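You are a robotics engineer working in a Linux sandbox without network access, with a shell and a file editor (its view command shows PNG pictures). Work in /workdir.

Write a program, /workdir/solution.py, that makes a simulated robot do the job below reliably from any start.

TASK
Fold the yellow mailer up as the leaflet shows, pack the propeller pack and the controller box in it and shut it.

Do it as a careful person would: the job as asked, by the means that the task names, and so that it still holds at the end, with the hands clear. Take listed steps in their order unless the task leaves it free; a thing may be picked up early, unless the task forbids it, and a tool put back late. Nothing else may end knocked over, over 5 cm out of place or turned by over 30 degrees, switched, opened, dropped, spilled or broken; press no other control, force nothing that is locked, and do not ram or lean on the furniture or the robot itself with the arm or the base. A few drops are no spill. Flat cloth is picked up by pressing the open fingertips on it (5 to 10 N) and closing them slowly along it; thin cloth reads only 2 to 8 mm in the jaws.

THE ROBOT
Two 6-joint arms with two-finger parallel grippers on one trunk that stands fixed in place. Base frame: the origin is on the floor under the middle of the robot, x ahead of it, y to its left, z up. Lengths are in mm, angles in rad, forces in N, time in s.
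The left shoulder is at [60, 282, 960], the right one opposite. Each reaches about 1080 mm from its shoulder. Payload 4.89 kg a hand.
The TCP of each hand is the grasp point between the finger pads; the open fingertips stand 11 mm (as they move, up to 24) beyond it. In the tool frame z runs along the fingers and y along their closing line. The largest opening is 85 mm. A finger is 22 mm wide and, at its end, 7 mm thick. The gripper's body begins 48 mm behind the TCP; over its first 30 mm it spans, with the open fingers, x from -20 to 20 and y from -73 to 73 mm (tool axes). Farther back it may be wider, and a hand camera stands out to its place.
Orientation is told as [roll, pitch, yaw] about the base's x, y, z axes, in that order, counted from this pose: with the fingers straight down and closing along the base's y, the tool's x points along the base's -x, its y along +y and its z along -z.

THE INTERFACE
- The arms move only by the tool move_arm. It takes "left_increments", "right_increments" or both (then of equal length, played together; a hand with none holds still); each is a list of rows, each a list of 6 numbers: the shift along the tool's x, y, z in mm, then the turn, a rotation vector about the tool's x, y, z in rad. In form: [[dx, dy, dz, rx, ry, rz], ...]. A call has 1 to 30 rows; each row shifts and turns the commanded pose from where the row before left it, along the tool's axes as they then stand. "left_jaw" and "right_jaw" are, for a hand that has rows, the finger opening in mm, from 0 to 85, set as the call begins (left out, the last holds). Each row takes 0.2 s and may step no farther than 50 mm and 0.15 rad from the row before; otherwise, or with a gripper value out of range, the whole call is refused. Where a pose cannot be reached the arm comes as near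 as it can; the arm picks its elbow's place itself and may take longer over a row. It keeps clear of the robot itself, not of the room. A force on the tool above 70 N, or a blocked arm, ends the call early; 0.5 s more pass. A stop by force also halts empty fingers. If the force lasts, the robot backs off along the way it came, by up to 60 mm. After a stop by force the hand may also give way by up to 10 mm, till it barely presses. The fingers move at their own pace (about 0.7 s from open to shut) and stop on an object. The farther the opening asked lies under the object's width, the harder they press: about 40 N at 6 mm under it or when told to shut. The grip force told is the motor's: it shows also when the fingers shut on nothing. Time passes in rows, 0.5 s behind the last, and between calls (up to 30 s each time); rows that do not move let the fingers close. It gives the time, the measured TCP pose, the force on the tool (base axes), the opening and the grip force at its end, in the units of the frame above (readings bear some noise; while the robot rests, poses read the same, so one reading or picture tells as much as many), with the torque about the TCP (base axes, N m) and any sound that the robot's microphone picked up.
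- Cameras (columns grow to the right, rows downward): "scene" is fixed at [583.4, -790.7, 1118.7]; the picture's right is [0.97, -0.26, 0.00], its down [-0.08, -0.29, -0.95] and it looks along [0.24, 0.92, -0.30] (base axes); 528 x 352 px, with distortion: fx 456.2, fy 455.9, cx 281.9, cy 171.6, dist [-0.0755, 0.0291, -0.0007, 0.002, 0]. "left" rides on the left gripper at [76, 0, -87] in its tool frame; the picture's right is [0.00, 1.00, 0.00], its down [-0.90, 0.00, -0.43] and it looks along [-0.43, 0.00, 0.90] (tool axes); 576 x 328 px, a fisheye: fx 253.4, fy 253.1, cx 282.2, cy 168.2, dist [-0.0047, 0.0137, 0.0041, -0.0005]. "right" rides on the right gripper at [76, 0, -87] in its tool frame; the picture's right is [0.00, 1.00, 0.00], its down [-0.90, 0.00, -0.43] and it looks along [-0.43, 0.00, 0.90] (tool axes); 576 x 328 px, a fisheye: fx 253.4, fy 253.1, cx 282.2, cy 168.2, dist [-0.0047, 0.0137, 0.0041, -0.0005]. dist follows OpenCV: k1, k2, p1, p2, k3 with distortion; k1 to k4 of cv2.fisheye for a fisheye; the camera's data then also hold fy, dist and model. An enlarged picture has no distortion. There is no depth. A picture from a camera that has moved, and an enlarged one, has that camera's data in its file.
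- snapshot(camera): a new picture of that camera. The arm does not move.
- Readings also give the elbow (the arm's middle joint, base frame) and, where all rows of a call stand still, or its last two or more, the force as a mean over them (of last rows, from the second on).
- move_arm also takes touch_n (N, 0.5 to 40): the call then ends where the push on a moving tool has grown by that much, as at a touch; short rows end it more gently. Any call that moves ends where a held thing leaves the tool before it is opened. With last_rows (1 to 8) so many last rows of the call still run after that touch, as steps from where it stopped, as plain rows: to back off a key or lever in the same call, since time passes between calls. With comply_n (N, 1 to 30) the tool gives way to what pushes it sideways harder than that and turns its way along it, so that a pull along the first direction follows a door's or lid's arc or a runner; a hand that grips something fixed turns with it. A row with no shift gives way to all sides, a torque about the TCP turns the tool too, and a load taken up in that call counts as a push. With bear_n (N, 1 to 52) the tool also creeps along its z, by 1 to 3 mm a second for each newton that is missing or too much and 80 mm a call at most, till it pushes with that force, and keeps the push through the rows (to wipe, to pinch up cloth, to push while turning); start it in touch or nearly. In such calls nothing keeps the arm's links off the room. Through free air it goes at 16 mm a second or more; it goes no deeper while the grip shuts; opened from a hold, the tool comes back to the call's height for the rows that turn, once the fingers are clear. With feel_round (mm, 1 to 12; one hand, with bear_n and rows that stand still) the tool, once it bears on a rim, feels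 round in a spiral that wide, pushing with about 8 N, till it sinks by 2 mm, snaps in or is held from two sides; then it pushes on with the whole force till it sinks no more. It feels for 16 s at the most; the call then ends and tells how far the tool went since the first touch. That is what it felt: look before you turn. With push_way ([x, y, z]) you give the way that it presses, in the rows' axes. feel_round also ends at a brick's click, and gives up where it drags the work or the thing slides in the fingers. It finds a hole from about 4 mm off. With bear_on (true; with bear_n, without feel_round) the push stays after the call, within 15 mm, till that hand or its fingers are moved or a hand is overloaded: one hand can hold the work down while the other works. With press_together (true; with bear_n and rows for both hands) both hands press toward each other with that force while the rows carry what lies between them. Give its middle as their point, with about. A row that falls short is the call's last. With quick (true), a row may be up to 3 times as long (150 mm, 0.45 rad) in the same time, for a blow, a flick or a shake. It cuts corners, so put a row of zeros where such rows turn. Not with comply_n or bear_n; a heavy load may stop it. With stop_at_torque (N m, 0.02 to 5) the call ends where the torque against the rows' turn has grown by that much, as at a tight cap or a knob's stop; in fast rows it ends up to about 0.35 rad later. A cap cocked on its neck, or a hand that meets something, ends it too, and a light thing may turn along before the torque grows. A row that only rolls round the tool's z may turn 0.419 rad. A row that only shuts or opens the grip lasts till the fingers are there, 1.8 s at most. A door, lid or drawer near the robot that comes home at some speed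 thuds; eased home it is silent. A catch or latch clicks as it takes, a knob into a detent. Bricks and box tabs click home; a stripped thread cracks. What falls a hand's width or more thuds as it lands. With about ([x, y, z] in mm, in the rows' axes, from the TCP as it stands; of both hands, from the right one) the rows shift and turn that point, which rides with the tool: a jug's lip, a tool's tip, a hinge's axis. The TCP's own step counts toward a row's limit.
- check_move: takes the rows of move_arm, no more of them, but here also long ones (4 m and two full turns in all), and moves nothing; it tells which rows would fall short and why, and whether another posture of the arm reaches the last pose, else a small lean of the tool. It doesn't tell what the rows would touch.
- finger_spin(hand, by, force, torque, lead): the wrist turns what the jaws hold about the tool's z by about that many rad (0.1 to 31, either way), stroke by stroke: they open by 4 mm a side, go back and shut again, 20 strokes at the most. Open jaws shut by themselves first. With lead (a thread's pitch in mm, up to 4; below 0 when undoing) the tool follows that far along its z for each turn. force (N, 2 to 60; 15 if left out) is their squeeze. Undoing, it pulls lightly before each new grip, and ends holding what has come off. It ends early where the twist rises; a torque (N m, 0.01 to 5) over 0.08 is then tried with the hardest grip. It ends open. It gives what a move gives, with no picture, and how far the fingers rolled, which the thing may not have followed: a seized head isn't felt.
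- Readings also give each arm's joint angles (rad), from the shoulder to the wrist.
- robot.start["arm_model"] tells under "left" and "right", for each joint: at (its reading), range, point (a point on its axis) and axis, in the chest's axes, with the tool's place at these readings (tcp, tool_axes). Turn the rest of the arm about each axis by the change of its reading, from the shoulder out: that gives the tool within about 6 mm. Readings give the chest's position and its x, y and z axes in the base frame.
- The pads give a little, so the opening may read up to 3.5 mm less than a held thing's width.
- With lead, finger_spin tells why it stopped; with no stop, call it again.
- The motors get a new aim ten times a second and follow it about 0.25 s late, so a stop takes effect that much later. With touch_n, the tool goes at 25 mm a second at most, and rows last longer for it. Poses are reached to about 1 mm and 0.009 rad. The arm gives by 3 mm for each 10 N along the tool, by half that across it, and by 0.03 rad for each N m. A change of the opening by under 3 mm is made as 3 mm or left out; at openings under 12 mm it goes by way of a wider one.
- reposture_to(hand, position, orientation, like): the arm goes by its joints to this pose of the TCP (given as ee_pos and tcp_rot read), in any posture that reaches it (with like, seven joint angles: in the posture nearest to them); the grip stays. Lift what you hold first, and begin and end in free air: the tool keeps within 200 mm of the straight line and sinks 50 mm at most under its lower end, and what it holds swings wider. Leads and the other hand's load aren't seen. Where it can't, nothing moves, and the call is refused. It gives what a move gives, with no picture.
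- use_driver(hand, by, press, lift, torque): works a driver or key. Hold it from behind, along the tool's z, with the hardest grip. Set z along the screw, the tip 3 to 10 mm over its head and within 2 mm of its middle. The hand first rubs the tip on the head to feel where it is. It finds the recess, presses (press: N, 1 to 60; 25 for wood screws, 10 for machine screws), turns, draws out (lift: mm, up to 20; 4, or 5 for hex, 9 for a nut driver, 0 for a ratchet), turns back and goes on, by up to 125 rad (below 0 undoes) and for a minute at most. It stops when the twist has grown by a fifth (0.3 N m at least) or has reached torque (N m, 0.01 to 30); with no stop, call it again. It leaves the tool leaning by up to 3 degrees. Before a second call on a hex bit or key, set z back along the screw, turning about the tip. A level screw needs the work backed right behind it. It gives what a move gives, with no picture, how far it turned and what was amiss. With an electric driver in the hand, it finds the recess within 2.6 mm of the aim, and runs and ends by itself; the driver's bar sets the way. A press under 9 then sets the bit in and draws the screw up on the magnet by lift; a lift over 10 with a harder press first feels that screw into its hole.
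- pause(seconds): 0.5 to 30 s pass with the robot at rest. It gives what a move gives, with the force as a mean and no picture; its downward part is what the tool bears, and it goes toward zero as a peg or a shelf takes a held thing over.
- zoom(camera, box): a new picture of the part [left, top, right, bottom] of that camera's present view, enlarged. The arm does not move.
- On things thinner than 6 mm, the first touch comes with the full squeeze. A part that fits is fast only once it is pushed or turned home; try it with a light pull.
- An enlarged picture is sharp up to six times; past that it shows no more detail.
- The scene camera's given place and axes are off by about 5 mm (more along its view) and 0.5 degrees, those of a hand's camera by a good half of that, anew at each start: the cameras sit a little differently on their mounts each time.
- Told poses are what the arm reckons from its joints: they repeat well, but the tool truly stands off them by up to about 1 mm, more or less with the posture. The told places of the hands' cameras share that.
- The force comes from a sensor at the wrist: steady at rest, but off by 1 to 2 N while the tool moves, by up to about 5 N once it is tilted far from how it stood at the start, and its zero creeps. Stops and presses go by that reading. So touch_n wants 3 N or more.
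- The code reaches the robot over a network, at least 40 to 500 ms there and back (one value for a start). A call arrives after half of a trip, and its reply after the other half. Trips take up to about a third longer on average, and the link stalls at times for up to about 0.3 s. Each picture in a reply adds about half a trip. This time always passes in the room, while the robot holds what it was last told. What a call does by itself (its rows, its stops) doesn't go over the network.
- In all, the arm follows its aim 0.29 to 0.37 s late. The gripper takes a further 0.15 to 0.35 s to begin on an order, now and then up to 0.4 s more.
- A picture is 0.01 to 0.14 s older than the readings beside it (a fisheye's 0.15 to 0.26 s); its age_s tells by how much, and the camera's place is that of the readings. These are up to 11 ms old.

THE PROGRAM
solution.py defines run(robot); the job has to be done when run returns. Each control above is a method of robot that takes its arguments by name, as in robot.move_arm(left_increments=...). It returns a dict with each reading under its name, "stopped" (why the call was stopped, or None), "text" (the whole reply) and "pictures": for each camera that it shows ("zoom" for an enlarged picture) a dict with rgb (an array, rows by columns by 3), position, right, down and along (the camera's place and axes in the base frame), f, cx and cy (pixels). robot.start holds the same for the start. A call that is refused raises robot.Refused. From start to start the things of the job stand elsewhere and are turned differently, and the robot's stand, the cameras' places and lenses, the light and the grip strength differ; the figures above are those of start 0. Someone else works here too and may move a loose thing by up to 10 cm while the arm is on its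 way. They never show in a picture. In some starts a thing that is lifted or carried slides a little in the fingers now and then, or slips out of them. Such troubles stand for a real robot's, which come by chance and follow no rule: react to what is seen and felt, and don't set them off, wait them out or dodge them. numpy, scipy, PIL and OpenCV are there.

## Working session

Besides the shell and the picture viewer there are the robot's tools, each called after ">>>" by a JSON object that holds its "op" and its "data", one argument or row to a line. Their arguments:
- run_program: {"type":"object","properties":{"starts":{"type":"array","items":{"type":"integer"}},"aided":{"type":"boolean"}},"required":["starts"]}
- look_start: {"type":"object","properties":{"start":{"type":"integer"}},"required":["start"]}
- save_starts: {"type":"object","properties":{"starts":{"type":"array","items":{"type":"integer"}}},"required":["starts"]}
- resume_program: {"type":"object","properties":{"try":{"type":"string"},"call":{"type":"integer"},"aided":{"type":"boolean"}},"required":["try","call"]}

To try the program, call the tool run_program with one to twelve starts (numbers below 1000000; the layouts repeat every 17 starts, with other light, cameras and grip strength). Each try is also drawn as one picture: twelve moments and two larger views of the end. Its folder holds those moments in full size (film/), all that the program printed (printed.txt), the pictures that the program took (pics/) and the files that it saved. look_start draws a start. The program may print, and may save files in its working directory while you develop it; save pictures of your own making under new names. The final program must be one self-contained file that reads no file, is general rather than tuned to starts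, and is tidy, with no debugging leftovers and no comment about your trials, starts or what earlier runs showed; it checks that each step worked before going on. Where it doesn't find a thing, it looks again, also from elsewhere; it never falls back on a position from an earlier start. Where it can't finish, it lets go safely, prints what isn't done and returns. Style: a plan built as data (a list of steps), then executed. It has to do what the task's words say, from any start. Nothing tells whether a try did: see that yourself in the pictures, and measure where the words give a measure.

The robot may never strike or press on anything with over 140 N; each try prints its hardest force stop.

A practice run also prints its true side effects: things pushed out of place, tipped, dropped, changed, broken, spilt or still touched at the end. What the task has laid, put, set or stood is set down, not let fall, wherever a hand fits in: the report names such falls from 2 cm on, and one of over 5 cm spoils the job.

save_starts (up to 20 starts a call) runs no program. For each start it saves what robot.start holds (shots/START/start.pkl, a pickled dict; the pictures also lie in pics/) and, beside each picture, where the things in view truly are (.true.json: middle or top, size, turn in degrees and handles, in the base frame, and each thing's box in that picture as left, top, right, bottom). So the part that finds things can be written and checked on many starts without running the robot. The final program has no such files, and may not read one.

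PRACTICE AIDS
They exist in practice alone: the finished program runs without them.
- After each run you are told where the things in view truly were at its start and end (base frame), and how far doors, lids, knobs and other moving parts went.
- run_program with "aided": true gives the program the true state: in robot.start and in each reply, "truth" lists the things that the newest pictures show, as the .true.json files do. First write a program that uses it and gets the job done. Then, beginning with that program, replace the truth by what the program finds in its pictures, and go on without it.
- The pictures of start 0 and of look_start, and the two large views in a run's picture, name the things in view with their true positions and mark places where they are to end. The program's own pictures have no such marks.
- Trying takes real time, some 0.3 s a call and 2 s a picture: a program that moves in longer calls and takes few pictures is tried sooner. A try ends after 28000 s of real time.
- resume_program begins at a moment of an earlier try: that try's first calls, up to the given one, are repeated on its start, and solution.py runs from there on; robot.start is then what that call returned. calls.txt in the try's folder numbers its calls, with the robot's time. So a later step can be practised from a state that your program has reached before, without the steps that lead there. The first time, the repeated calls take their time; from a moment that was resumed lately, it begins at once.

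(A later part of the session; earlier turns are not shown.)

```bash
cd /workdir; cat src/d_eyes.py
```

```text
# ---------------------------------------------------------------- the eyes

PLAN_X, PLAN_Y = np.arange(450, 1150, 2.0), np.arange(-560, 720, 2.0)     # the grid of a plan of the table


def ramp(values, low, high):
    return np.clip((values - low) / (high - low), 0, 1)


class View:
    """A picture from a hand's fisheye: how much of each colour its pixels hold, and where things show in it."""

    def __init__(self, picture, mount):
        self.picture, self.mount = picture, mount
        rgb = picture["rgb"].astype(np.float32)
        least = rgb.min(axis=2)
        red, green, blue = np.moveaxis(rgb / np.median(rgb[least >= np.percentile(least, 90)], axis=0), 2, 0)
        total = red + green + blue + 0.15
        self.share = {"yellow": ramp((np.minimum(red, green) - blue) / total, 0.07, 0.17),
                      "green": ramp((green - np.maximum(red, blue)) / total, 0.02, 0.08),
                      "blue": ramp((blue - np.maximum(red, green)) / total, 0.03, 0.10)}
        coloured = np.maximum.reduce(list(self.share.values()))
        self.share["white"] = ramp(np.minimum.reduce([red, green, blue]), 0.42, 0.55) * (1 - coloured)
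        # What is dark may be a hand that hides things, and the items may hide the mailer that they lie in.
        self.known = dict.fromkeys(self.share, np.maximum(ramp(total, 1.2, 1.6), coloured))
        items = cv2.morphologyEx(self.share["green"] + self.share["blue"], cv2.MORPH_CLOSE, np.ones((31, 31))) > 0.5
        self.known["yellow"] = np.maximum(self.known["white"] * ~items, self.share["yellow"])
        self.share["yellow"][ndimage.binary_erosion(ndimage.binary_fill_holes(self.share["yellow"] > 0.5))] = 1

    def project(self, points):
        picture = self.picture
        axes = np.column_stack([picture[name] for name in ("right", "down", "along")])
        seen = (np.asarray(points) - picture["position"]) @ axes - self.mount[:3]
        seen = seen @ Rotation.from_rotvec(self.mount[3:], degrees=True).as_matrix()
        radius = np.hypot(seen[..., 0], seen[..., 1]) + 1e-9
        angle = np.arctan2(radius, seen[..., 2])
        bent = angle * np.polyval([*picture["dist"][3::-1], 1], angle ** 2) / radius
        return seen[..., :2] * bent[..., None] * (picture["f"], picture["fy"]) + (picture["cx"], picture["cy"])

    def draw(self, faces):
        """How much of each pixel these faces would cover."""
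        drawn, corners = np.zeros_like(self.share["white"]), self.project(np.vstack(faces))
        low = np.clip(corners.min(axis=0) - 1, 0, np.subtract(drawn.shape[::-1], 1)).astype(int)
        high = np.clip(corners.max(axis=0) + 2, low + 1, drawn.shape[::-1]).astype(int)
        fine = np.zeros((high - low)[::-1] * 4, np.uint8)
        corners = np.round(((corners - low) * 4 + 1.5) * 16).astype(np.int32)
        for face in np.split(corners, np.cumsum([len(face) for face in faces[:-1]])):
            cv2.fillPoly(fine, [face], 255, shift=4)
        drawn[low[1]:high[1], low[0]:high[0]] = cv2.resize(fine, None, fx=0.25, fy=0.25, interpolation=cv2.INTER_AREA)
        return drawn / 255

    def plan(self, layer, height):
        """A layer of the picture as it would lie at this height over the table."""
        x, y = np.meshgrid(PLAN_X, PLAN_Y, indexing="ij")
        pixels = self.project(np.dstack([x, y, np.full_like(x, TABLE + height)])).astype(np.float32)
        return cv2.remap(layer, pixels, None, cv2.INTER_LINEAR)


def plan_of(views, colour, height=0):
    """How much of a colour these views show at each place over the table."""
    known = sum(view.plan(view.known[colour], height) for view in views)
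    return sum(view.plan(view.known[colour] * view.share[colour], height) for view in views) / (known + 0.1)


def covered(faces):
    """The places of a plan that lie under these faces."""
    plan = np.zeros((len(PLAN_X), len(PLAN_Y)), np.uint8)
    for face in faces:
        cv2.fillPoly(plan, [np.int32((face[:, 1::-1] - (PLAN_Y[0], PLAN_X[0])) / 2)], 1)
    return plan > 0


def patches(plan):
    """The points (x, y) of each patch in a plan, the largest first."""
    labels, count = ndimage.label(plan)
    found = [np.argwhere(labels == label) for label in range(1, count + 1)]
    return [np.column_stack([PLAN_X[cells[:, 0]], PLAN_Y[cells[:, 1]]]) for cells in sorted(found, key=len)[::-1]]


def differences(views, drawings, colour):
    """Pictures of drawing less colour; glare and print take colour from an item, so a lack counts little there."""
    gaps = [view.known[colour] * (drawn - view.share[colour]) for view, drawn in zip(views, drawings)]
    return gaps if colour == "yellow" else [np.minimum(gap, 0.35 * gap) for gap in gaps]


def misfit(views, drawings, colour):
    return sum(np.abs(gap).sum() for gap in differences(views, drawings, colour))


def agreement(views, drawings, colour):
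    """Of what can be seen at and round the drawn thing, the part where the drawings and the colour agree."""
    right = wrong = 0
    for view, drawn, gap in zip(views, drawings, differences(views, drawings, colour)):
        right += (view.known[colour] * np.minimum(drawn, view.share[colour])).sum()
        wrong += (np.abs(gap) * cv2.dilate(drawn, np.ones((15, 15)))).sum()
    return right / (right + wrong + 50)


def fit(errors_at, spread, blurs=(10, 5, 5, 2.5, 2.5, 1.2, 1.2)):
    """The offsets, each of about its spread at most, that make the pictures from errors_at(offsets) least."""
    spread = np.asarray(spread, float)
    offsets, probes = np.zeros(len(spread)), np.diag(np.minimum(spread, 1.5))

    def blurred(offsets, blur):
        pictures = [cv2.GaussianBlur(picture, (0, 0), blur) for picture in errors_at(offsets)]
        return np.concatenate([picture[::2, ::2].ravel() for picture in pictures])

    for blur in blurs:
        errors = blurred(offsets, blur)
        slopes = np.array([(blurred(offsets + probe / 2, blur) - blurred(offsets - probe / 2, blur)) / probe.max()
                           for probe in probes])
        weighted, prior = slopes / (1 + (errors / 0.3) ** 2), np.diag(0.5 / spread ** 2)
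        offsets -= np.linalg.solve(weighted @ slopes.T + prior, weighted @ errors + prior @ offsets)
    return offsets


def mailer_drawings(views, frame, folds):
    faces = mailer_faces(frame, folds)
    return [view.draw(faces) for view in views]


def mailer_misfit(views, frame, folds):
    return misfit(views, mailer_drawings(views, frame, folds), "yellow")


def fit_mailer(views, guess, folds, loose=()):
    """The mailer's frame and folds, fitted from a guess; only the loose folds may change."""
    def state(offsets):
        return guess.moved(*offsets[:3]), {**folds, **{name: folds[name] + offset
                                                       for name, offset in zip(loose, offsets[3:])}}

    return state(fit(lambda offsets: differences(views, mailer_drawings(views, *state(offsets)), "yellow"),
                     [40, 40, 15] + [8] * len(loose)))


def find_blank(views):
    """The frame of the flat blank, or None."""
    for patch in patches(plan_of(views, "yellow", CARD) > 0.5)[:2]:
        guesses = [Frame(*patch.mean(axis=0), yaw).slid(-48 * Y) for yaw in range(0, 360, 8)]
        frame, _ = fit_mailer(views, min(guesses, key=lambda guess: mailer_misfit(views, guess, {})), {})
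        if agreement(views, mailer_drawings(views, frame, {}), "yellow") > 0.85:
            return frame
    return None


def follow_mailer(views, frame, folds, doubted):
    """The frame and folds of a mailer that was last seen about so, or None; the doubted folds may be anything."""
    loose = [name for name in ("back wall", "lid", "front wall") if name in folds and name not in doubted] + doubted
    shifts = span(-100, 100, 25)
    for guesses in ([frame], [frame.moved(x, y, yaw) for x in shifts for y in shifts for yaw in (-20, 0, 20)]):
        place, angles = min(guesses, key=lambda guess: mailer_misfit(views, guess, folds)), dict(folds)
        for _ in range(2):
            for name in doubted:    # of angles that look alike, the one nearest to the expected is taken
                angles[name] = min([angles[name], *range(-40, 131, 10)], key=lambda angle: abs(angle - folds[name])
                                   + mailer_misfit(views, place, {**angles, name: angle}))
            place, angles = fit_mailer(views, place, angles, loose)
        if agreement(views, mailer_drawings(views, place, angles), "yellow") > 0.88:
            return place, angles
    return None


def item_drawings(views, frame, item, level):
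    faces = item_faces(frame, item, level)
    return [view.draw(faces) - view.draw(faces[-1:]) for view in views]


def find_item(views, item, level=0, near=None):
    """The frame of an item that lies flat at about this level, anywhere or near some frame, or None."""
    length, width, height = item.size
    plan = plan_of(views, item.colour, level + height / 2)
    if near:
        plan *= np.hypot(PLAN_X[:, None] - near.origin[0], PLAN_Y - near.origin[1]) < 110
    grid = np.dstack(np.meshgrid(*[np.arange(-50, 51) * 2.0] * 2, [TABLE], indexing="ij"))
    matches = []
    for yaw in range(0, 180, 10):
        beyond = (np.abs(Frame(0, 0, yaw).local(grid)) - (length / 2, width / 2, 1e3)).max(axis=2)
        score = cv2.filter2D(plan, -1, np.select([beyond < 3, beyond < 20], [1.0, -1.0]))
        row, column = np.unravel_index(score.argmax(), score.shape)
        matches.append((score.max(), PLAN_X[row], PLAN_Y[column], yaw))
    guesses = [Frame(*max(matches)[1:]).moved(0, 0, turn) for turn in range(0, 360, 90)]
    for way in (Y, X):
        guesses = [min((guess.slid(way * far) for guess in guesses for far in span(-24, 24, 4)),
                       key=lambda frame: misfit(views, item_drawings(views, frame, item, level), item.colour))]

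    def errors(offsets):
        return differences(views, item_drawings(views, guesses[0].moved(*offsets), item, level), item.colour)

    frame = guesses[0].moved(*fit(errors, (20, 20, 20), blurs=(4, 3, 2, 1.2, 1.2)))
    return frame if agreement(views, item_drawings(views, frame, item, level), item.colour) > 0.5 else None


def find_edge(views):
    """The x of the table's near edge, where the dark floor gives way to white, or None."""
    white = sum(view.plan(view.share["white"], 0) for view in views)
    rise = np.diff(white[:, np.abs(PLAN_Y) < 400].mean(axis=1), prepend=np.inf) / len(views)
    rise = ndimage.gaussian_filter1d(np.clip(rise, 0, None), 1)
    near = np.abs(PLAN_X - PLAN_X[rise.argmax()]) < 7
    return np.average(PLAN_X[near], weights=rise[near]) if rise[near].sum() > 0.2 else None


def calibrate(views, frame):
    """Fit how the cameras sit on the hands to these views of the flat blank; gives the blank's frame."""
    mounts = list({id(view.mount): view.mount for view in views}.values())

    def errors(offsets):
        for mount, values in zip(mounts, np.split(offsets[3:], len(mounts))):
            mount[:] = values * (1, 1, 1, 0.2, 0.2, 0.2)
        return differences(views, mailer_drawings(views, frame.moved(*offsets[:3]), {}), "yellow")

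    offsets = fit(errors, [20, 20, 10] + [2, 2, 2, 1.2, 1.2, 1.2] * len(mounts), blurs=(3, 1.5, 1.2))
    errors(offsets)
    return frame.moved(*offsets[:3])
```

```bash
cd /workdir; ls dev; cat dev/mk.py dev/harness.py dev/sum.sh dev/last.sh 2>/dev/null; cat dev/dry.py
```

```text
dry.py
harness.py
kin.py
last.sh
lib.py
lib0.py
lib1.py
maps.py
mk.py
mont.py
sum.sh
vis.py
"""mk.py [RUNDIR-prefix STATE] < script : builds a dev solution.py (e.g. mk.py 036_start3 12)"""
import sys,glob,pickle,re,pickletools
src=''.join(open(f).read() for f in sorted(glob.glob('src/*.py')))
state=b''; p={}
if len(sys.argv)>1:
    d=glob.glob(f'runs/{sys.argv[1]}*')[0]; start=int(d.split('start')[1].split('_')[0])
    p=dict(pickle.load(open(f'shots/{start%17}/start.pkl','rb'))['pictures']['scene']); p['shape']=p.pop('rgb').shape[:2]
    state=open(f'{d}/state_{sys.argv[2]}.pkl','rb').read()
    print(d,'resume call',[a for o,a,_ in pickletools.genops(state) if o.name.startswith('BININT')][0])
open('solution.py','w').write(src+open('dev/harness.py').read()+f'\nSCENE={pickle.dumps(p)!r}\nSTATE={state!r}\n'+sys.stdin.read())


# ================================================================ dev harness
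import pickle, time, io, traceback
np.set_printoptions(precision=1, suppress=True, linewidth=200)
LOG = open('log.txt', 'w'); LOG2 = open('detail.txt', 'w')
def detail(*a):
    LOG2.write(' '.join(str(x) for x in a) + '\n'); LOG2.flush()
def log(*a):
    LOG.write(' '.join(str(x) for x in a) + '\n'); LOG.flush(); detail(*a)
def short(n): return ''.join(w[0] for w in n.replace('yellow mailer ', '').replace('lid wing', 'wing').split()).upper() if n not in ('lid', 'yellow mailer lid') else 'LID'
class Spy:
    def __init__(s, r, n): s.r = r; s.start = r.start; s.Refused = r.Refused; s.n = n; s.T = {}; s.fmax = 0
    def __getattr__(s, name):
        def f(**k):
            r = getattr(s.r, name)(**k); s.n += 1
            if name in ('snapshot', 'zoom'): s.T.update({t['name']: t for t in r.get('truth') or []}); return r
            s.T = {}
            extra = [l[:110] for l in r['text'].split('\n') if not l.startswith(('t:', 'left_', 'right_', 'chest')) and 'joints allow' not in l and 'changed by as much' not in l]
            hs = ''.join(h[0].upper() for h in ('left', 'right') if h + '_increments' in k)
            s.fmax = max(s.fmax, np.linalg.norm(r['left_force']), np.linalg.norm(r['right_force']))
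            where = [x.name + ':' + str(x.lineno) for x in traceback.extract_stack() if x.name not in ('f', 'go', 'move', 'together', 'nudge')][-1]
            detail(f"  #{s.n} {r['t']} {where} {hs} FL {r['left_force']} w{r['left_grip_width']} FR {r['right_force']} w{r['right_grip_width']}")
            if extra: log(f'      #{s.n} {where}', *extra)
            return r
        return f
class PK(pickle.Pickler):
    def persistent_id(s, o):
        return o.__name__ if isinstance(o, type) and globals().get(o.__name__) is o else None
class UPK(pickle.Unpickler):
    def persistent_load(s, i):
        return type('I', (tuple,), {'__new__': lambda c, *a: CONTROLLER if a[1] == 'blue' else PROPELLERS}) if i == 'Item' else globals()[i]
def off(f, t, p=360): return np.r_[f.origin[:2] - t['centre'][:2], wrap(f.yaw - t['yaw'], p)]
class Dev(Job):
    def truth(self):
        T = self.robot.T; m = T.get('yellow mailer')
        A = sorted((short(n), t['now']) for n, t in T.items() if 'now' in t and abs(t['now']) > 2.5 and (abs(t['now'] - 90) > 2.5 or 'lid' in n or 'tuck' in n))
        return ' '.join(f'{n}={a:.0f}' for n, a in A) + (f" box {m['centre'][:2]} {m['yaw']} tilt {m['tilt']} err {off(self.box, m)}" if m and self.box else '')
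    def debug(self, size=0.17):
        p = self.robot.start['pictures']['scene'] if 'scene' in self.robot.start['pictures'] else pickle.loads(SCENE)
        d = (self.box or Frame(700, 40, 0)).world((0, 20, 60)) - p['position']; z = d @ p['along']
        cx, cy = p['cx'] + p['f'] * (d @ p['right']) / z, p['cy'] + p['f'] * (d @ p['down']) / z
        h = p['f'] * size * 1000 / z; H, W = p['shape']  if 'shape' in p else p['rgb'].shape[:2]
        try:
            self.robot.zoom(camera='scene', box=[int(max(0, cx - h * 1.3)), int(max(0, cy - h * .87)), int(min(W, cx + h * 1.3)), int(min(H, cy + h * .87))])
        except self.robot.Refused: self.robot.snapshot(camera='scene')
        log('    dbg', self.truth(), [self.box.local(self.arms.tip(s)) for s in HAND] if self.box else '')
    def angles(self, cam='scene'):
        self.robot.snapshot(camera=cam); log('    ang', self.truth())
    def inspect(self, side, expected={}):
        try: return Job.inspect(self, side, expected)
        finally: log(f'    #{self.robot.n} saw', ' '.join(f'{short(n)}={self.folds.get(n, -99):.0f}' for n in {**{k: 0 for k in ('back wall', 'lid', 'front wall') if k in self.folds}, **(expected or {})}), '|', self.truth())
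    def search(self, what, find, views=(), least=1):
        r = Job.search(self, what, find, views, least); t = self.robot.T.get('yellow mailer' if what == 'blank' else what)
        if isinstance(r[0], Frame): log('    found', what, r[0].origin[:2], f'{r[0].yaw:.0f}', 'err', t and off(r[0], t, 180), len(r[1]), 'views')
        else: log(f'    found edge {r[0]:.1f}')
        return r
    def trace(self, side, way, labels=None):
        rob = self.arms.robot; self.arms.robot = rob.r; out = []
        for i, p in enumerate(way):
            self.arms.go(side, p); rob.n += 1
            out.append(f"{labels[i] if labels is not None else i:.0f}:" + ','.join(f'{x:.0f}' for x in np.array(self.arms.read(side, 'force')) @ self.box.axes))
        self.arms.robot = rob; log('    trace uvz', ' '.join(out))
    def save(self, name):
        st = {k: v for k, v in self.__dict__.items() if k not in ('robot', 'arms')}
        with open(f'state_{name}.pkl', 'wb') as f: PK(f).dump((self.robot.n, st, {k: v for k, v in self.arms.__dict__.items() if k not in ('robot', 'reading')}))
    def steps(self, first=0, last=99, tries=1):
        for i, step in list(enumerate(PLAN))[first:last + 1]:
            self.save(i); log(f'[{i}] @{self.robot.n} {step.action.__name__}', *[getattr(a, 'colour', a) for a in step.arguments])
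            for n in range(tries):
                try:
                    self.attempt = n; attempt(self, step); break
                except Failed as e:
                    log('  TROUBLE', e); self.debug()
                    if n == tries - 1: raise
                    self.withdraw()
            if self.robot.fmax > 45: log(f'    fmax {self.robot.fmax:.0f}')
            self.robot.fmax = 0
        self.save(i + 1); log(f'[{i + 1}] @{self.robot.n} end')
_find_item = find_item
def find_item(views, item, level=0, near=None):
    f = _find_item(views, item, level, near)
    if near: t = SPY[0].T.get(item.name); log('    item', item.colour, level, f and f.origin[:2], f and round(f.yaw), 'err', f and t and off(f, t, 180), f and np.round(near.local(f.origin)[:2]))
    return f
SPY = []
def run(robot):
    n, st, ar = UPK(io.BytesIO(STATE)).load() if STATE else (0, {}, {})
    job = Dev(Spy(robot, n)); job.__dict__.update(st); job.arms.__dict__.update(ar)
    SPY.append(job.robot)
    try:
        script(job)
    except Failed as e:
        log('FAILED', e)
#!/bin/bash
# sum.sh RUNNO : troubles and ends of each start
for d in /workdir/runs/$1_*/; do echo "== $(basename $d) $(grep -c . ${d}log.txt) lines; last $(grep '^\[' ${d}log.txt | tail -1)"; awk '/^\[/{s=$0} /TROUBLE|FAILED|fmax|dbg|stopped|reach|thud|fall/ && !/side_wall.*left the tool/{if(s){print s; s=""} print}' ${d}log.txt | cut -c1-200 | sed -E 's/ [LR][FB]E=(89|90)//g; s/ [LR]OW=90//g; s/ FW=(89|90)//; s/ [LR](WT=9[3-5]|IW=8[4-7])//g; s/; the commanded pose.*//; s/\[array.*//' | head -${N:-14}; tail -3 ${d}printed.txt; done
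#!/bin/bash
# last.sh [cols width] : log of the newest run + montage of its zooms
d=$(ls -d /workdir/runs/*/ | tail -1); echo $d; cat ${d}log.txt | cut -c1-260 | sed -E 's/ [LR][FB]E=(89|90)//g; s/ [LR]OW=90//g; s/ FW=(89|90)//; s/ [LR](WT=9[45]|IW=8[45])//g; s/; the commanded pose is now the measured one//' | tail -${N:-70}; tail -5 ${d}printed.txt
rm -f /tmp/m.png; python3 /workdir/dev/mont.py ${1:-3} ${2:-440} $(ls ${d}pics/*zoom.png | tail -${K:-12}) 2>/dev/null
"""dry.py [edge y] < script : kinematics-only run of a script; reports reach and wrist margins per call"""
import sys, glob; sys.path.insert(0, '/workdir/dev')
exec(''.join(open(f).read() for f in sorted(glob.glob('/workdir/src/*.py'))))
from kin import Arm
import inspect
np.set_printoptions(precision=2, suppress=True, linewidth=200)
def log(*a): pass
class Fake:
    class Refused(Exception): pass
    def __init__(s):
        s.arm = {h: Arm(0, h) for h in ('left', 'right')}; s.q = {h: a.q0 for h, a in s.arm.items()}
        s.pose = {h: a.fk(a.q0)[:2] for h, a in s.arm.items()}; s.jaw = dict(left=85, right=85); s.start = s.reply(); s.rows = 0
    def reply(s):
        r = dict(stopped=None, text='')
        for h, (p, R) in s.pose.items():
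            r[h + '_ee_pos'] = p; r[h + '_tcp_rot'] = Rotation.from_matrix(R @ np.diag([-1., 1, -1])).as_euler('xyz')
            r[h + '_grip_width'] = s.jaw[h]; r[h + '_force'] = [0, 0, 30]; r[h + '_joint angles'] = s.q[h]
        return r
    def pause(s, **k): return s.reply()
    def move_arm(s, **k):
        where = [f'{f.function}:{f.lineno}' for f in inspect.stack()[2:6] if f.function not in ('go', 'move', '<module>', 'script')]
        for h in s.arm:
            s.jaw[h] = k.get(h + '_jaw', s.jaw[h]); Q = []; E = 0
            for row in k.get(h + '_increments', []):
                assert np.linalg.norm(row[:3]) <= 50 and np.linalg.norm(row[3:]) <= 0.15
                p, R = s.pose[h]; s.pose[h] = (p + R @ row[:3], R @ Rotation.from_rotvec(row[3:]).as_matrix())
                s.q[h], e = s.arm[h].ik(s.pose[h], s.q[h]); Q.append(s.q[h]); E = max(E, e)
            if Q:
                Q = np.array(Q); s.rows += len(Q); el, w2, w3 = Q[:, 3].min(), np.abs(np.sin(Q[:, 5])).min(), np.abs(Q[:, 6]).max()
                if E > 0.5 or el < 0.45 or w2 < 0.35 or w3 > 2.8: print(h, where, f'err {E:.0f} elbow {el:.2f} sinw2 {w2:.2f} w3 {w3:.2f}')
        return s.reply()
def require(*a): pass
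def find_item(views, item, level=0, near=None):
    j = views[0]
    if near is j.box: return j.berth(1, item) if item in j.done else None
    return j.items[item]
class Dry(Job):
    def debug(s, *a, **k): pass
    def angles(s, *a): pass
    def view(s, side): return s
    def fetch(s, side, item): s.done.append(item); return Job.fetch(s, side, item)
    def inspect(s, side, expected=None, **k):
        s.hover(side, (side * 110, 0, 260), lean(side * 18, 0, camera=(side, 0)), height=260); s.folds.update({k: np.mean(v) for k, v in (expected or {}).items()}); return [s]
    def steps(s, first=0, last=99):
        for step in PLAN[first:last + 1]: attempt(s, step)
exec(sys.stdin.read())
for edge, y in [(600, 40), (650, 40)] if len(sys.argv) < 2 else [tuple(map(float, a.split(','))) for a in sys.argv[1:]]:
    j = Dry(Fake()); j.edge = edge; j.done = []; j.box = Frame(edge + 70, y, -90); j.items = {CONTROLLER: Frame(edge + 230, -300, 0), PROPELLERS: Frame(edge + 200, 420, 0)}
    print('edge', edge, 'y', y); script(j); print(' rows', j.robot.rows)
```

```bash
cd /workdir; for s in 0 6 8 12 2 4; do echo "=== $s"; awk '/^\[8\]/{p=1} /^\[17\]/{p=0} p' runs/045_start$s/log.txt | cut -c1-220 | sed -E 's/ [LR][FB]E=(89|90)//g; s/ [LR]OW=90//g; s/ FW=(89|90)//; s/; the commanded pose is now the measured one//' | grep -v "left the tool" ; done
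```

```text
=== 0
[8] @54 back_wall
    #67 saw BW=85 LID=5 | BW=87 LBE=-15 RBE=-15 box [668.0, 40.0] -91.0 tilt 0 err [-1.1  0.8 -0. ]
[9] @67 front_wall
    #79 saw BW=82 LID=5 FW=86 | BW=85 FW=86 LBE=-15 LFE=-11 RBE=-15 RFE=-11 box [671.0, 39.0] -92.0 tilt 0 err [0.1 0.2 0.7]
[10] @79 ears -1
    #98 saw BW=81 LID=1 FW=91 LBE=91 LFE=88 | BW=82 LBE=86 RBE=-15 RFE=-11 box [673.0, 36.0] -91.0 tilt 0 err [0.3 0.4 0.3]
[11] @98 ears 1
    #120 saw BW=81 LID=2 FW=92 RFE=88 | BW=82 LBE=86 RBE=87 box [675.0, 38.0] -90.0 tilt 0 err [-0.3  0.3 -0.9]
[12] @120 square_back 1
    #128 saw BW=87 LID=2 FW=91 | LBE=86 RBE=87 box [675.0, 39.0] -90.0 tilt 0 err [-0.4 -0.2 -1. ]
[13] @128 side_wall 1
    #159 saw BW=89 LID=1 FW=91 RWT=93 RIW=90 | LBE=86 RWT=93 box [674.0, 39.0] -91.0 tilt 0 err [0.7 1.  0.7]
[14] @159 side_wall -1
      #181 side_wall:849 heard: click
    #189 saw BW=89 LID=1 FW=92 LOW=92 LWT=90 LIW=90 | LIW=86 LWT=95 RIW=87 box [678.0, 41.0] -90.0 tilt 0 err [-0.   1.1 -1.4]
[15] @189 open_lid
    #197 saw BW=89 LID=-17 FW=92 | LID=-18 LIW=86 LWT=95 RIW=87 box [677.0, 40.0] -90.0 tilt 0 err [ 0.5  1.  -1.3]
[16] @197 seat -1
    #208 saw BW=89 LID=-17 FW=91 | LID=-17 LWT=94 RIW=87 box [678.0, 41.0] -90.0 tilt 0 err [-0.1 -0.3  0.4]
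=== 6
[8] @54 back_wall
    #67 saw BW=84 LID=5 | BW=87 LBE=-13 RBE=-13 box [719.0, 35.0] -92.0 tilt 0 err [-2.1  1.   0.7]
  TROUBLE the back wall stands at 84 degrees
    dbg BW=87 LBE=-13 RBE=-13 box [719.0, 35.0] -92.0 tilt 0 err [-2.1  1.   0.7] [array([-120.9,  -50.1,  270.2]), array([ -3.1, -24.9,  11.7])]
    #76 saw BW=83 LID=6 | BW=86 LBE=-13 RBE=-13 box [720.0, 35.0] -92.0 tilt 0 err [-3.6  1.3  0.6]
    #86 saw BW=88 LID=3 | LBE=-22 RBE=-22 box [720.0, 36.0] -92.0 tilt 0 err [-2.5  0.5  0.9]
[9] @86 front_wall
    #98 saw BW=82 LID=5 FW=87 | BW=84 FW=86 LBE=-22 LFE=-10 RBE=-22 RFE=-10 box [722.0, 35.0] -93.0 tilt 0 err [-0.   0.6  1.5]
[10] @98 ears -1
    #117 saw BW=79 LID=0 FW=91 LFE=88 | BW=79 LBE=84 LFE=93 RBE=-22 RFE=-10 box [726.0, 34.0] -91.0 tilt 0 err [-0.7 -0.4  0.4]
[11] @117 ears 1
    #139 saw BW=81 LID=-2 RBE=88 RFE=88 | BW=79 LBE=84 LFE=93 RBE=85 box [728.0, 36.0] -90.0 tilt 0 err [-0.   1.7 -1. ]
[12] @139 square_back 1
    #147 saw BW=92 LID=-2 | LBE=84 LFE=93 RBE=85 box [728.0, 35.0] -90.0 tilt 0 err [ 0.1  2.  -1. ]
[13] @147 side_wall 1
      #169 side_wall:849 heard: click
    #177 saw BW=90 LID=-2 FW=91 ROW=92 RWT=90 RIW=90 | LBE=84 LFE=93 box [730.0, 37.0] -91.0 tilt 0 err [-1.1 -0.9  1. ]
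[14] @177 side_wall -1
      #198 side_wall:849 heard: click
    #206 saw BW=93 LID=-5 LOW=91 LWT=90 LIW=90 |  box [731.0, 36.0] -90.0 tilt 0 err [ 0.5  3.  -1.4]
[15] @206 open_lid
    #214 saw BW=92 LID=-20 | LID=-17 box [731.0, 36.0] -90.0 tilt 0 err [ 0.7  2.5 -0.9]
[16] @214 seat -1
    #225 saw BW=92 LID=-19 FW=91 | LID=-17 box [732.0, 37.0] -90.0 tilt 0 err [-0.8 -1.2  1.2]
=== 8
[8] @48 back_wall
    #61 saw BW=85 LID=3 | BW=87 LBE=-14 RBE=-14 box [665.0, 37.0] -92.0 tilt 0 err [-1.   1.6  0. ]
[9] @61 front_wall
    #73 saw BW=83 LID=4 FW=87 | BW=84 FW=86 LBE=-14 LFE=-11 RBE=-14 RFE=-11 box [667.0, 38.0] -93.0 tilt 0 err [0.6 0.9 0.6]
[10] @73 ears -1
    #92 saw BW=80 LID=-2 FW=91 LBE=88 | BW=78 LBE=84 LFE=93 RBE=-14 RFE=-11 box [670.0, 36.0] -93.0 tilt 0 err [0.3 0.3 1.3]
[11] @92 ears 1
    #114 saw BW=82 LID=-0 FW=92 RFE=88 | BW=81 LBE=84 LFE=93 LW=5 box [672.0, 38.0] -91.0 tilt 0 err [-0.5  0.6 -0.8]
[12] @114 square_back 1
    #122 saw BW=88 LID=-0 FW=92 | BW=87 LBE=84 LFE=93 LW=5 box [672.0, 38.0] -92.0 tilt 0 err [-0.7  0.8  0.1]
[13] @122 side_wall 1
      #143 side_wall:849 heard: click
    #151 saw BW=91 LID=-2 ROW=91 RWT=90 RIW=90 | LBE=84 box [672.0, 40.0] -91.0 tilt 0 err [0.7 0.3 1. ]
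[14] @151 side_wall -1
      #172 side_wall:849 heard: click
    #180 saw BW=91 LID=-1 FW=91 LOW=92 LWT=90 LIW=90 | LIW=87 LW=5 LWT=93 box [678.0, 40.0] -91.0 tilt 0 err [ 0.6  2.1 -0.4]
[15] @180 open_lid
    #188 saw BW=91 LID=-19 FW=91 | LID=-17 LIW=86 LW=5 LWT=94 box [678.0, 40.0] -90.0 tilt 0 err [ 0.2  1.9 -0.8]
[16] @188 seat -1
    #199 saw BW=92 LID=-20 FW=91 | LID=-17 LW=5 LWT=93 box [679.0, 40.0] -90.0 tilt 0 err [ 0.6 -0.3  1.1]
=== 12
[8] @54 back_wall
    #67 saw BW=85 LID=4 | BW=87 LBE=-13 RBE=-13 box [718.0, 36.0] -92.0 tilt 0 err [0.3 0.1 0.4]
[9] @67 front_wall
    #79 saw BW=81 LID=5 FW=87 | BW=83 FW=86 LBE=-13 LFE=-11 RBE=-13 RFE=-11 box [721.0, 37.0] -93.0 tilt 0 err [0.9 0.2 0.6]
[10] @79 ears -1
    #98 saw BW=83 LID=0 FW=91 LFE=88 | BW=82 LBE=82 LFE=93 RBE=-13 RFE=-11 box [725.0, 33.0] -93.0 tilt 0 err [ 1.4 -0.1  0.4]
[11] @98 ears 1
    #120 saw BW=80 LID=1 FW=91 | BW=80 LBE=82 LFE=93 RBE=84 box [729.0, 35.0] -92.0 tilt 0 err [ 0.1 -0.  -0.4]
[12] @120 square_back 1
    #128 saw BW=87 LID=2 FW=91 | BW=87 LBE=82 LFE=93 RBE=84 box [729.0, 35.0] -92.0 tilt 0 err [ 0.  -0.2 -0.5]
[13] @128 side_wall 1
      #150 side_wall:849 heard: click
    #158 saw BW=89 LID=1 ROW=91 RWT=90 RIW=90 | LBE=82 LFE=93 RWT=93 box [730.0, 34.0] -93.0 tilt 0 err [1.1 0.7 0.5]
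[14] @158 side_wall -1
      #179 side_wall:849 heard: click
    #187 saw BW=89 LID=-0 LOW=91 LWT=90 LIW=90 |  box [730.0, 35.0] -93.0 tilt 0 err [ 1.   0.8 -0.6]
[15] @187 open_lid
    #195 saw BW=89 LID=-17 FW=91 | LID=-17 box [730.0, 35.0] -93.0 tilt 0 err [ 0.6  0.4 -0.3]
[16] @195 seat -1
    #206 saw BW=90 LID=-17 FW=91 | LID=-17 box [731.0, 35.0] -92.0 tilt 0 err [ 1.2 -0.3  0.1]
=== 2
[8] @49 back_wall
    #62 saw BW=84 LID=5 | BW=86 LBE=-13 RBE=-13 box [665.0, 33.0] -93.0 tilt 0 err [-1.1  0.7  0.1]
  TROUBLE the back wall stands at 84 degrees
    dbg BW=86 LBE=-13 RBE=-13 box [665.0, 33.0] -93.0 tilt 0 err [-1.1  0.7  0.1] [array([-121.3,  -51. ,  271.3]), array([ -4.8, -23.1,  11.9])]
    #71 saw BW=82 LID=6 | BW=86 LBE=-13 RBE=-13 box [665.0, 33.0] -93.0 tilt 0 err [-1.8  1.2  0.1]
    #81 saw BW=89 LID=3 | LBE=-23 RBE=-23 box [665.0, 33.0] -93.0 tilt 0 err [-0.5  1.6  0.3]
[9] @81 front_wall
    #93 saw BW=81 LID=5 FW=87 | BW=84 FW=86 LBE=-23 LFE=-10 RBE=-23 RFE=-10 box [668.0, 34.0] -94.0 tilt 0 err [0.6 0.2 0.7]
[10] @93 ears -1
    #112 saw BW=83 LID=-7 FW=92 | BW=78 LBE=82 LFE=93 RBE=-23 RFE=-10 box [671.0, 32.0] -94.0 tilt 0 err [1.6 0.7 1.6]
[11] @112 ears 1
    #134 saw BW=88 LID=-7 FW=92 RBE=88 | BW=83 LBE=82 LFE=93 LW=27 RBE=87 RFE=93 box [676.0, 35.0] -92.0 tilt 0 err [-1.3 -0.1  0.4]
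[12] @134 square_back 1
    #142 saw BW=94 LID=-5 FW=92 | LBE=82 LFE=93 LW=27 RBE=87 RFE=93 box [676.0, 35.0] -92.0 tilt 0 err [-0.6 -0.   0.2]
[13] @142 side_wall 1
      #162 side_wall:849 heard: click
    #170 saw BW=93 LID=4 ROW=93 RWT=90 RIW=90 | LBE=82 LFE=93 LID=9 box [678.0, 34.0] -92.0 tilt 0 err [1.8 0.2 1.6]
    fmax 56
[14] @170 side_wall -1
    #200 saw BW=91 LID=11 FW=92 LOW=71 LWT=90 LIW=89 | LID=14 LW=99 RWT=87 box [679.0, 33.0] -91.0 tilt 0 err [ 0.9  1.4 -0.3]
  TROUBLE the left outer wall stands at 71 degrees
    dbg LID=14 LW=99 RWT=87 box [679.0, 33.0] -91.0 tilt 0 err [ 0.9  1.4 -0.3] [array([-85. ,  23.2,  17.2]), array([120.8, -47.2, 269.9])]
    #212 saw BW=92 LID=11 FW=91 LOW=91 LWT=90 LIW=90 | LID=13 LW=98 RWT=87 box [680.0, 34.0] -91.0 tilt 0 err [-0.1  1.1  0. ]
    fmax 53
[15] @212 open_lid
    #226 saw BW=94 LID=-18 | LID=-15 LW=101 RIW=93 RWT=86 box [686.0, 31.0] -91.0 tilt 2 err [ 0.8  2.4 -0.2]
[16] @226 seat -1
    #237 saw BW=92 LID=-19 FW=91 | LID=-15 LW=100 RIW=93 RWT=86 box [686.0, 33.0] -93.0 tilt 0 err [ 0.7 -1.6  1.9]
=== 4
[8] @55 back_wall
    #68 saw BW=85 LID=5 | LBE=-17 RBE=-17 box [668.0, 32.0] -92.0 tilt 0 err [-0.7  0.3 -0.2]
[9] @68 front_wall
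    #80 saw BW=81 LID=6 FW=86 | BW=85 FW=86 LBE=-17 LFE=-11 RBE=-17 RFE=-11 box [671.0, 32.0] -94.0 tilt 0 err [1.1 1.1 0.8]
[10] @80 ears -1
    #99 saw BW=81 LID=2 LFE=88 | BW=81 RBE=-17 RFE=-11 box [673.0, 31.0] -93.0 tilt 0 err [-0.1  0.2  0.4]
[11] @99 ears 1
    #121 saw BW=80 LID=-1 FW=92 RFE=88 | BW=79 RBE=85 RFE=94 box [674.0, 32.0] -92.0 tilt 0 err [ 0.5  0.1 -1.1]
[12] @121 square_back 1
    #129 saw BW=89 LID=-0 FW=91 | RBE=85 RFE=94 box [674.0, 32.0] -92.0 tilt 0 err [ 0.6  0.4 -1.1]
[13] @129 side_wall 1
    #159 saw BW=89 LID=0 FW=91 ROW=91 RWT=90 RIW=90 | RIW=86 RWT=94 box [675.0, 33.0] -93.0 tilt 0 err [0.5 0.2 0.2]
[14] @159 side_wall -1
    #189 saw BW=91 LID=-1 FW=91 LOW=92 LWT=90 LIW=90 | LIW=86 LWT=95 RIW=86 RWT=93 box [677.0, 34.0] -93.0 tilt 1 err [ 1.   1.5 -0.7]
[15] @189 open_lid
    #197 saw BW=91 LID=-18 FW=92 | LID=-18 LIW=86 LWT=95 RIW=86 RWT=93 box [677.0, 34.0] -93.0 tilt 1 err [ 0.7  1.5 -0.5]
[16] @197 seat -1
    #208 saw BW=91 LID=-18 | LID=-17 LWT=94 RIW=86 RWT=93 box [677.0, 35.0] -92.0 tilt 0 err [ 1.1 -0.2 -0. ]
```

```bash
cd /workdir; ls runs/046_start2 runs/046_start2/pics; cat runs/046_start2/log.txt | cut -c1-250; ls start0/pics
```

```text
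runs/046_start2:
calls.txt
detail.txt
film
film.png
log.txt
pics
printed.txt
solution.py
state_13.pkl

runs/046_start2/pics:
178_right.json
178_right.png
179_left.json
179_left.png
187_left.json
187_left.png
189_left.json
189_left.png
191_left.json
191_left.png
193_left.json
193_left.png
195_left.json
195_left.png
197_left.json
197_left.png
198_zoom.json
198_zoom.png
204_left.json
204_left.png
205_zoom.json
205_zoom.png
206_zoom.json
206_zoom.png
    ang LBE=82 LFE=93 LW=27 RBE=87 RFE=93 box [676.0, 35.0] -92.0 tilt 0 err [-0.6 -0.   0.2]
[13] @143 side_wall 1
    ang LBE=82 LFE=93 LW=27 RFE=93 RIW=8 ROW=30 RWT=8 box [675.0, 34.0] -92.0 tilt 0 err [0.4 1.  0.2]
[0.8, -4.2, -0.5]
    ang LBE=82 LFE=93 RBE=87 RFE=93 RIW=7 ROW=58 RWT=8 box [675.0, 34.0] -92.0 tilt 0 err [0.4 1.  0.2]
[1.1, -4.2, 1.0]
    ang LBE=82 LFE=93 RFE=93 RIW=6 ROW=85 RWT=7 box [675.0, 34.0] -92.0 tilt 0 err [0.4 1.  0.2]
[-0.1, -3.3, 1.4]
    ang LBE=82 LFE=93 RFE=93 RIW=12 RWT=14 box [675.0, 34.0] -92.0 tilt 0 err [0.4 1.  0.2]
[0.7, -4.2, 1.6]
    ang LBE=82 LFE=93 RFE=93 RIW=12 RWT=32 box [677.0, 38.0] -90.0 tilt 0 err [-1.6 -3.  -1.8]
[0.4, -11.4, 8.6]
    ang LBE=82 LFE=93 RFE=93 RIW=11 RWT=33 box [678.0, 41.0] -88.0 tilt 0 err [-2.6 -6.  -3.8]
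[1.9, -14.6, 11.0]
    dbg LBE=82 LFE=93 RFE=93 RIW=11 RWT=33 box [678.0, 41.0] -88.0 tilt 0 err [-2.6 -6.  -3.8] [array([-30.6, -50.8,  34.2]), array([63.1,  5.1, 90.2])]
    ang LBE=82 LFE=93 RFE=93 RIW=10 box [676.0, 36.0] -91.0 tilt 0 err [-0.6 -1.  -0.8]
    dbg LBE=82 LFE=93 RFE=93 RIW=10 box [676.0, 36.0] -91.0 tilt 0 err [-0.6 -1.  -0.8] [array([-28.4, -51.9,  33.9]), array([79.1,  7.8, 58.2])]
  TROUBLE stop
    dbg LBE=82 LFE=93 RFE=93 RIW=10 box [676.0, 36.0] -91.0 tilt 0 err [-0.6 -1.  -0.8] [array([-28.4, -51.9,  33.9]), array([79.1,  7.8, 58.2])]
FAILED stop
000_left.json
000_left.png
000_right.json
000_right.png
000_scene.json
000_scene.png
```

```bash
cd /workdir; grep -n -A32 "def back_wall" runs/036_start6/solution.py | cut -c1-170; awk '/^\[8\]/{p=1} /^\[10\]/{p=0} p' runs/036_start6/log.txt | cut -c1-200; ls runs | tail -40
```

```text
705:    def back_wall(self):
706-        """Tip the blank over the table's edge, get a finger under the lid, and swing lid and back wall over."""
707-        arms = self.arms
708-
709-        def arc(angle):
710-            u, radius = np.interp(angle, (80, 112), (-48, -20)), np.interp(angle, (80, 112), (190, 50))
711-            axes = lean(np.interp(angle, (45, 100), (-50, -25)),
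712-                        np.interp(angle, (30, 90, 120, 150), (0, 30, 30, 15)), camera=(1, 0))
713-            return self.at((u, 51.5 + radius * cos(angle), 1.5 + radius * sin(angle)), axes)
714-
715-        self.hover(1, (30, -102, 12), lean(15, -10), height=90)
716-        arms.go(1, self.at((30, -102, -8), lean(15, -10)), step=4, rest=1)
717-        place, axes = arc(6)
718-        arms.go(-1, *[(place + self.box.axes @ (-70, 0, z), axes) for z in (120, 10)], arc(6), jaw=0)
719-        self.press(1, 0, -25, lean(0, -50), height=40, jaw=85)
720-        arms.go(-1, *map(arc, span(6, 80, 7)), *map(arc, span(84, 153, 4)))
721-        arms.wait(10)
722-        way_out = [self.at(tip, lean(-35, 15, camera=(1, 0))) for tip in ((-35, 75, 60), (-70, 105, 60), (-190, 105, 70))]
723-        arms.go(-1, *map(arc, span(153, 120, 7)), *way_out, self.at((-230, -40, 100), lean(-20, -20)))
724-        self.folds["lid"] = -4
725-        self.inspect(-1, {"back wall": 84})
726-
727-    def front_wall(self):
728-        """Lift the front wall from below, where it stands out over the table's edge."""
729-        arms, axes = self.arms, lean(-20, -40)
730-
731-        def arc(angle):
732-            radius = 54 if angle < 32 else 50
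733-            return self.at((-45, -51.5, 1.5) + rot(X, -angle) @ (0, -radius, -9), axes)
734-
735-        self.aside(-1)
736-        self.press(1, 30, 22, lean(15, -8), height=60)
737-        self.hover(-1, (-45, -135, -22), axes, height=60)
[8] @52 back_wall
    #64 saw BW=85 | BW=82 box [708.0, 36.0] -92.0 tilt 0 err [-1.9  2.   0.3]
[9] @64 front_wall
    #75 saw FW=81 | BW=81 FW=86 LFE=-11 RFE=-11 box [711.0, 38.0] -93.0 tilt 0 err [0.9 2.  0.7]
028_start0
029_start0
030_start0
031_start0
032_start0
033_start0
034_start0
035_start1
035_start10
035_start12
035_start13
035_start14
035_start3
035_start6
035_start7
035_start8
035_start9
036_start0
036_start6
036_start7
037_start7
038_start7
039_start7
040_start7
041_start7
042_start7
043_start7
044_start0
044_start1
044_start12
044_start3
044_start6
044_start8
045_start0
045_start12
045_start2
045_start4
045_start6
045_start8
046_start2
```

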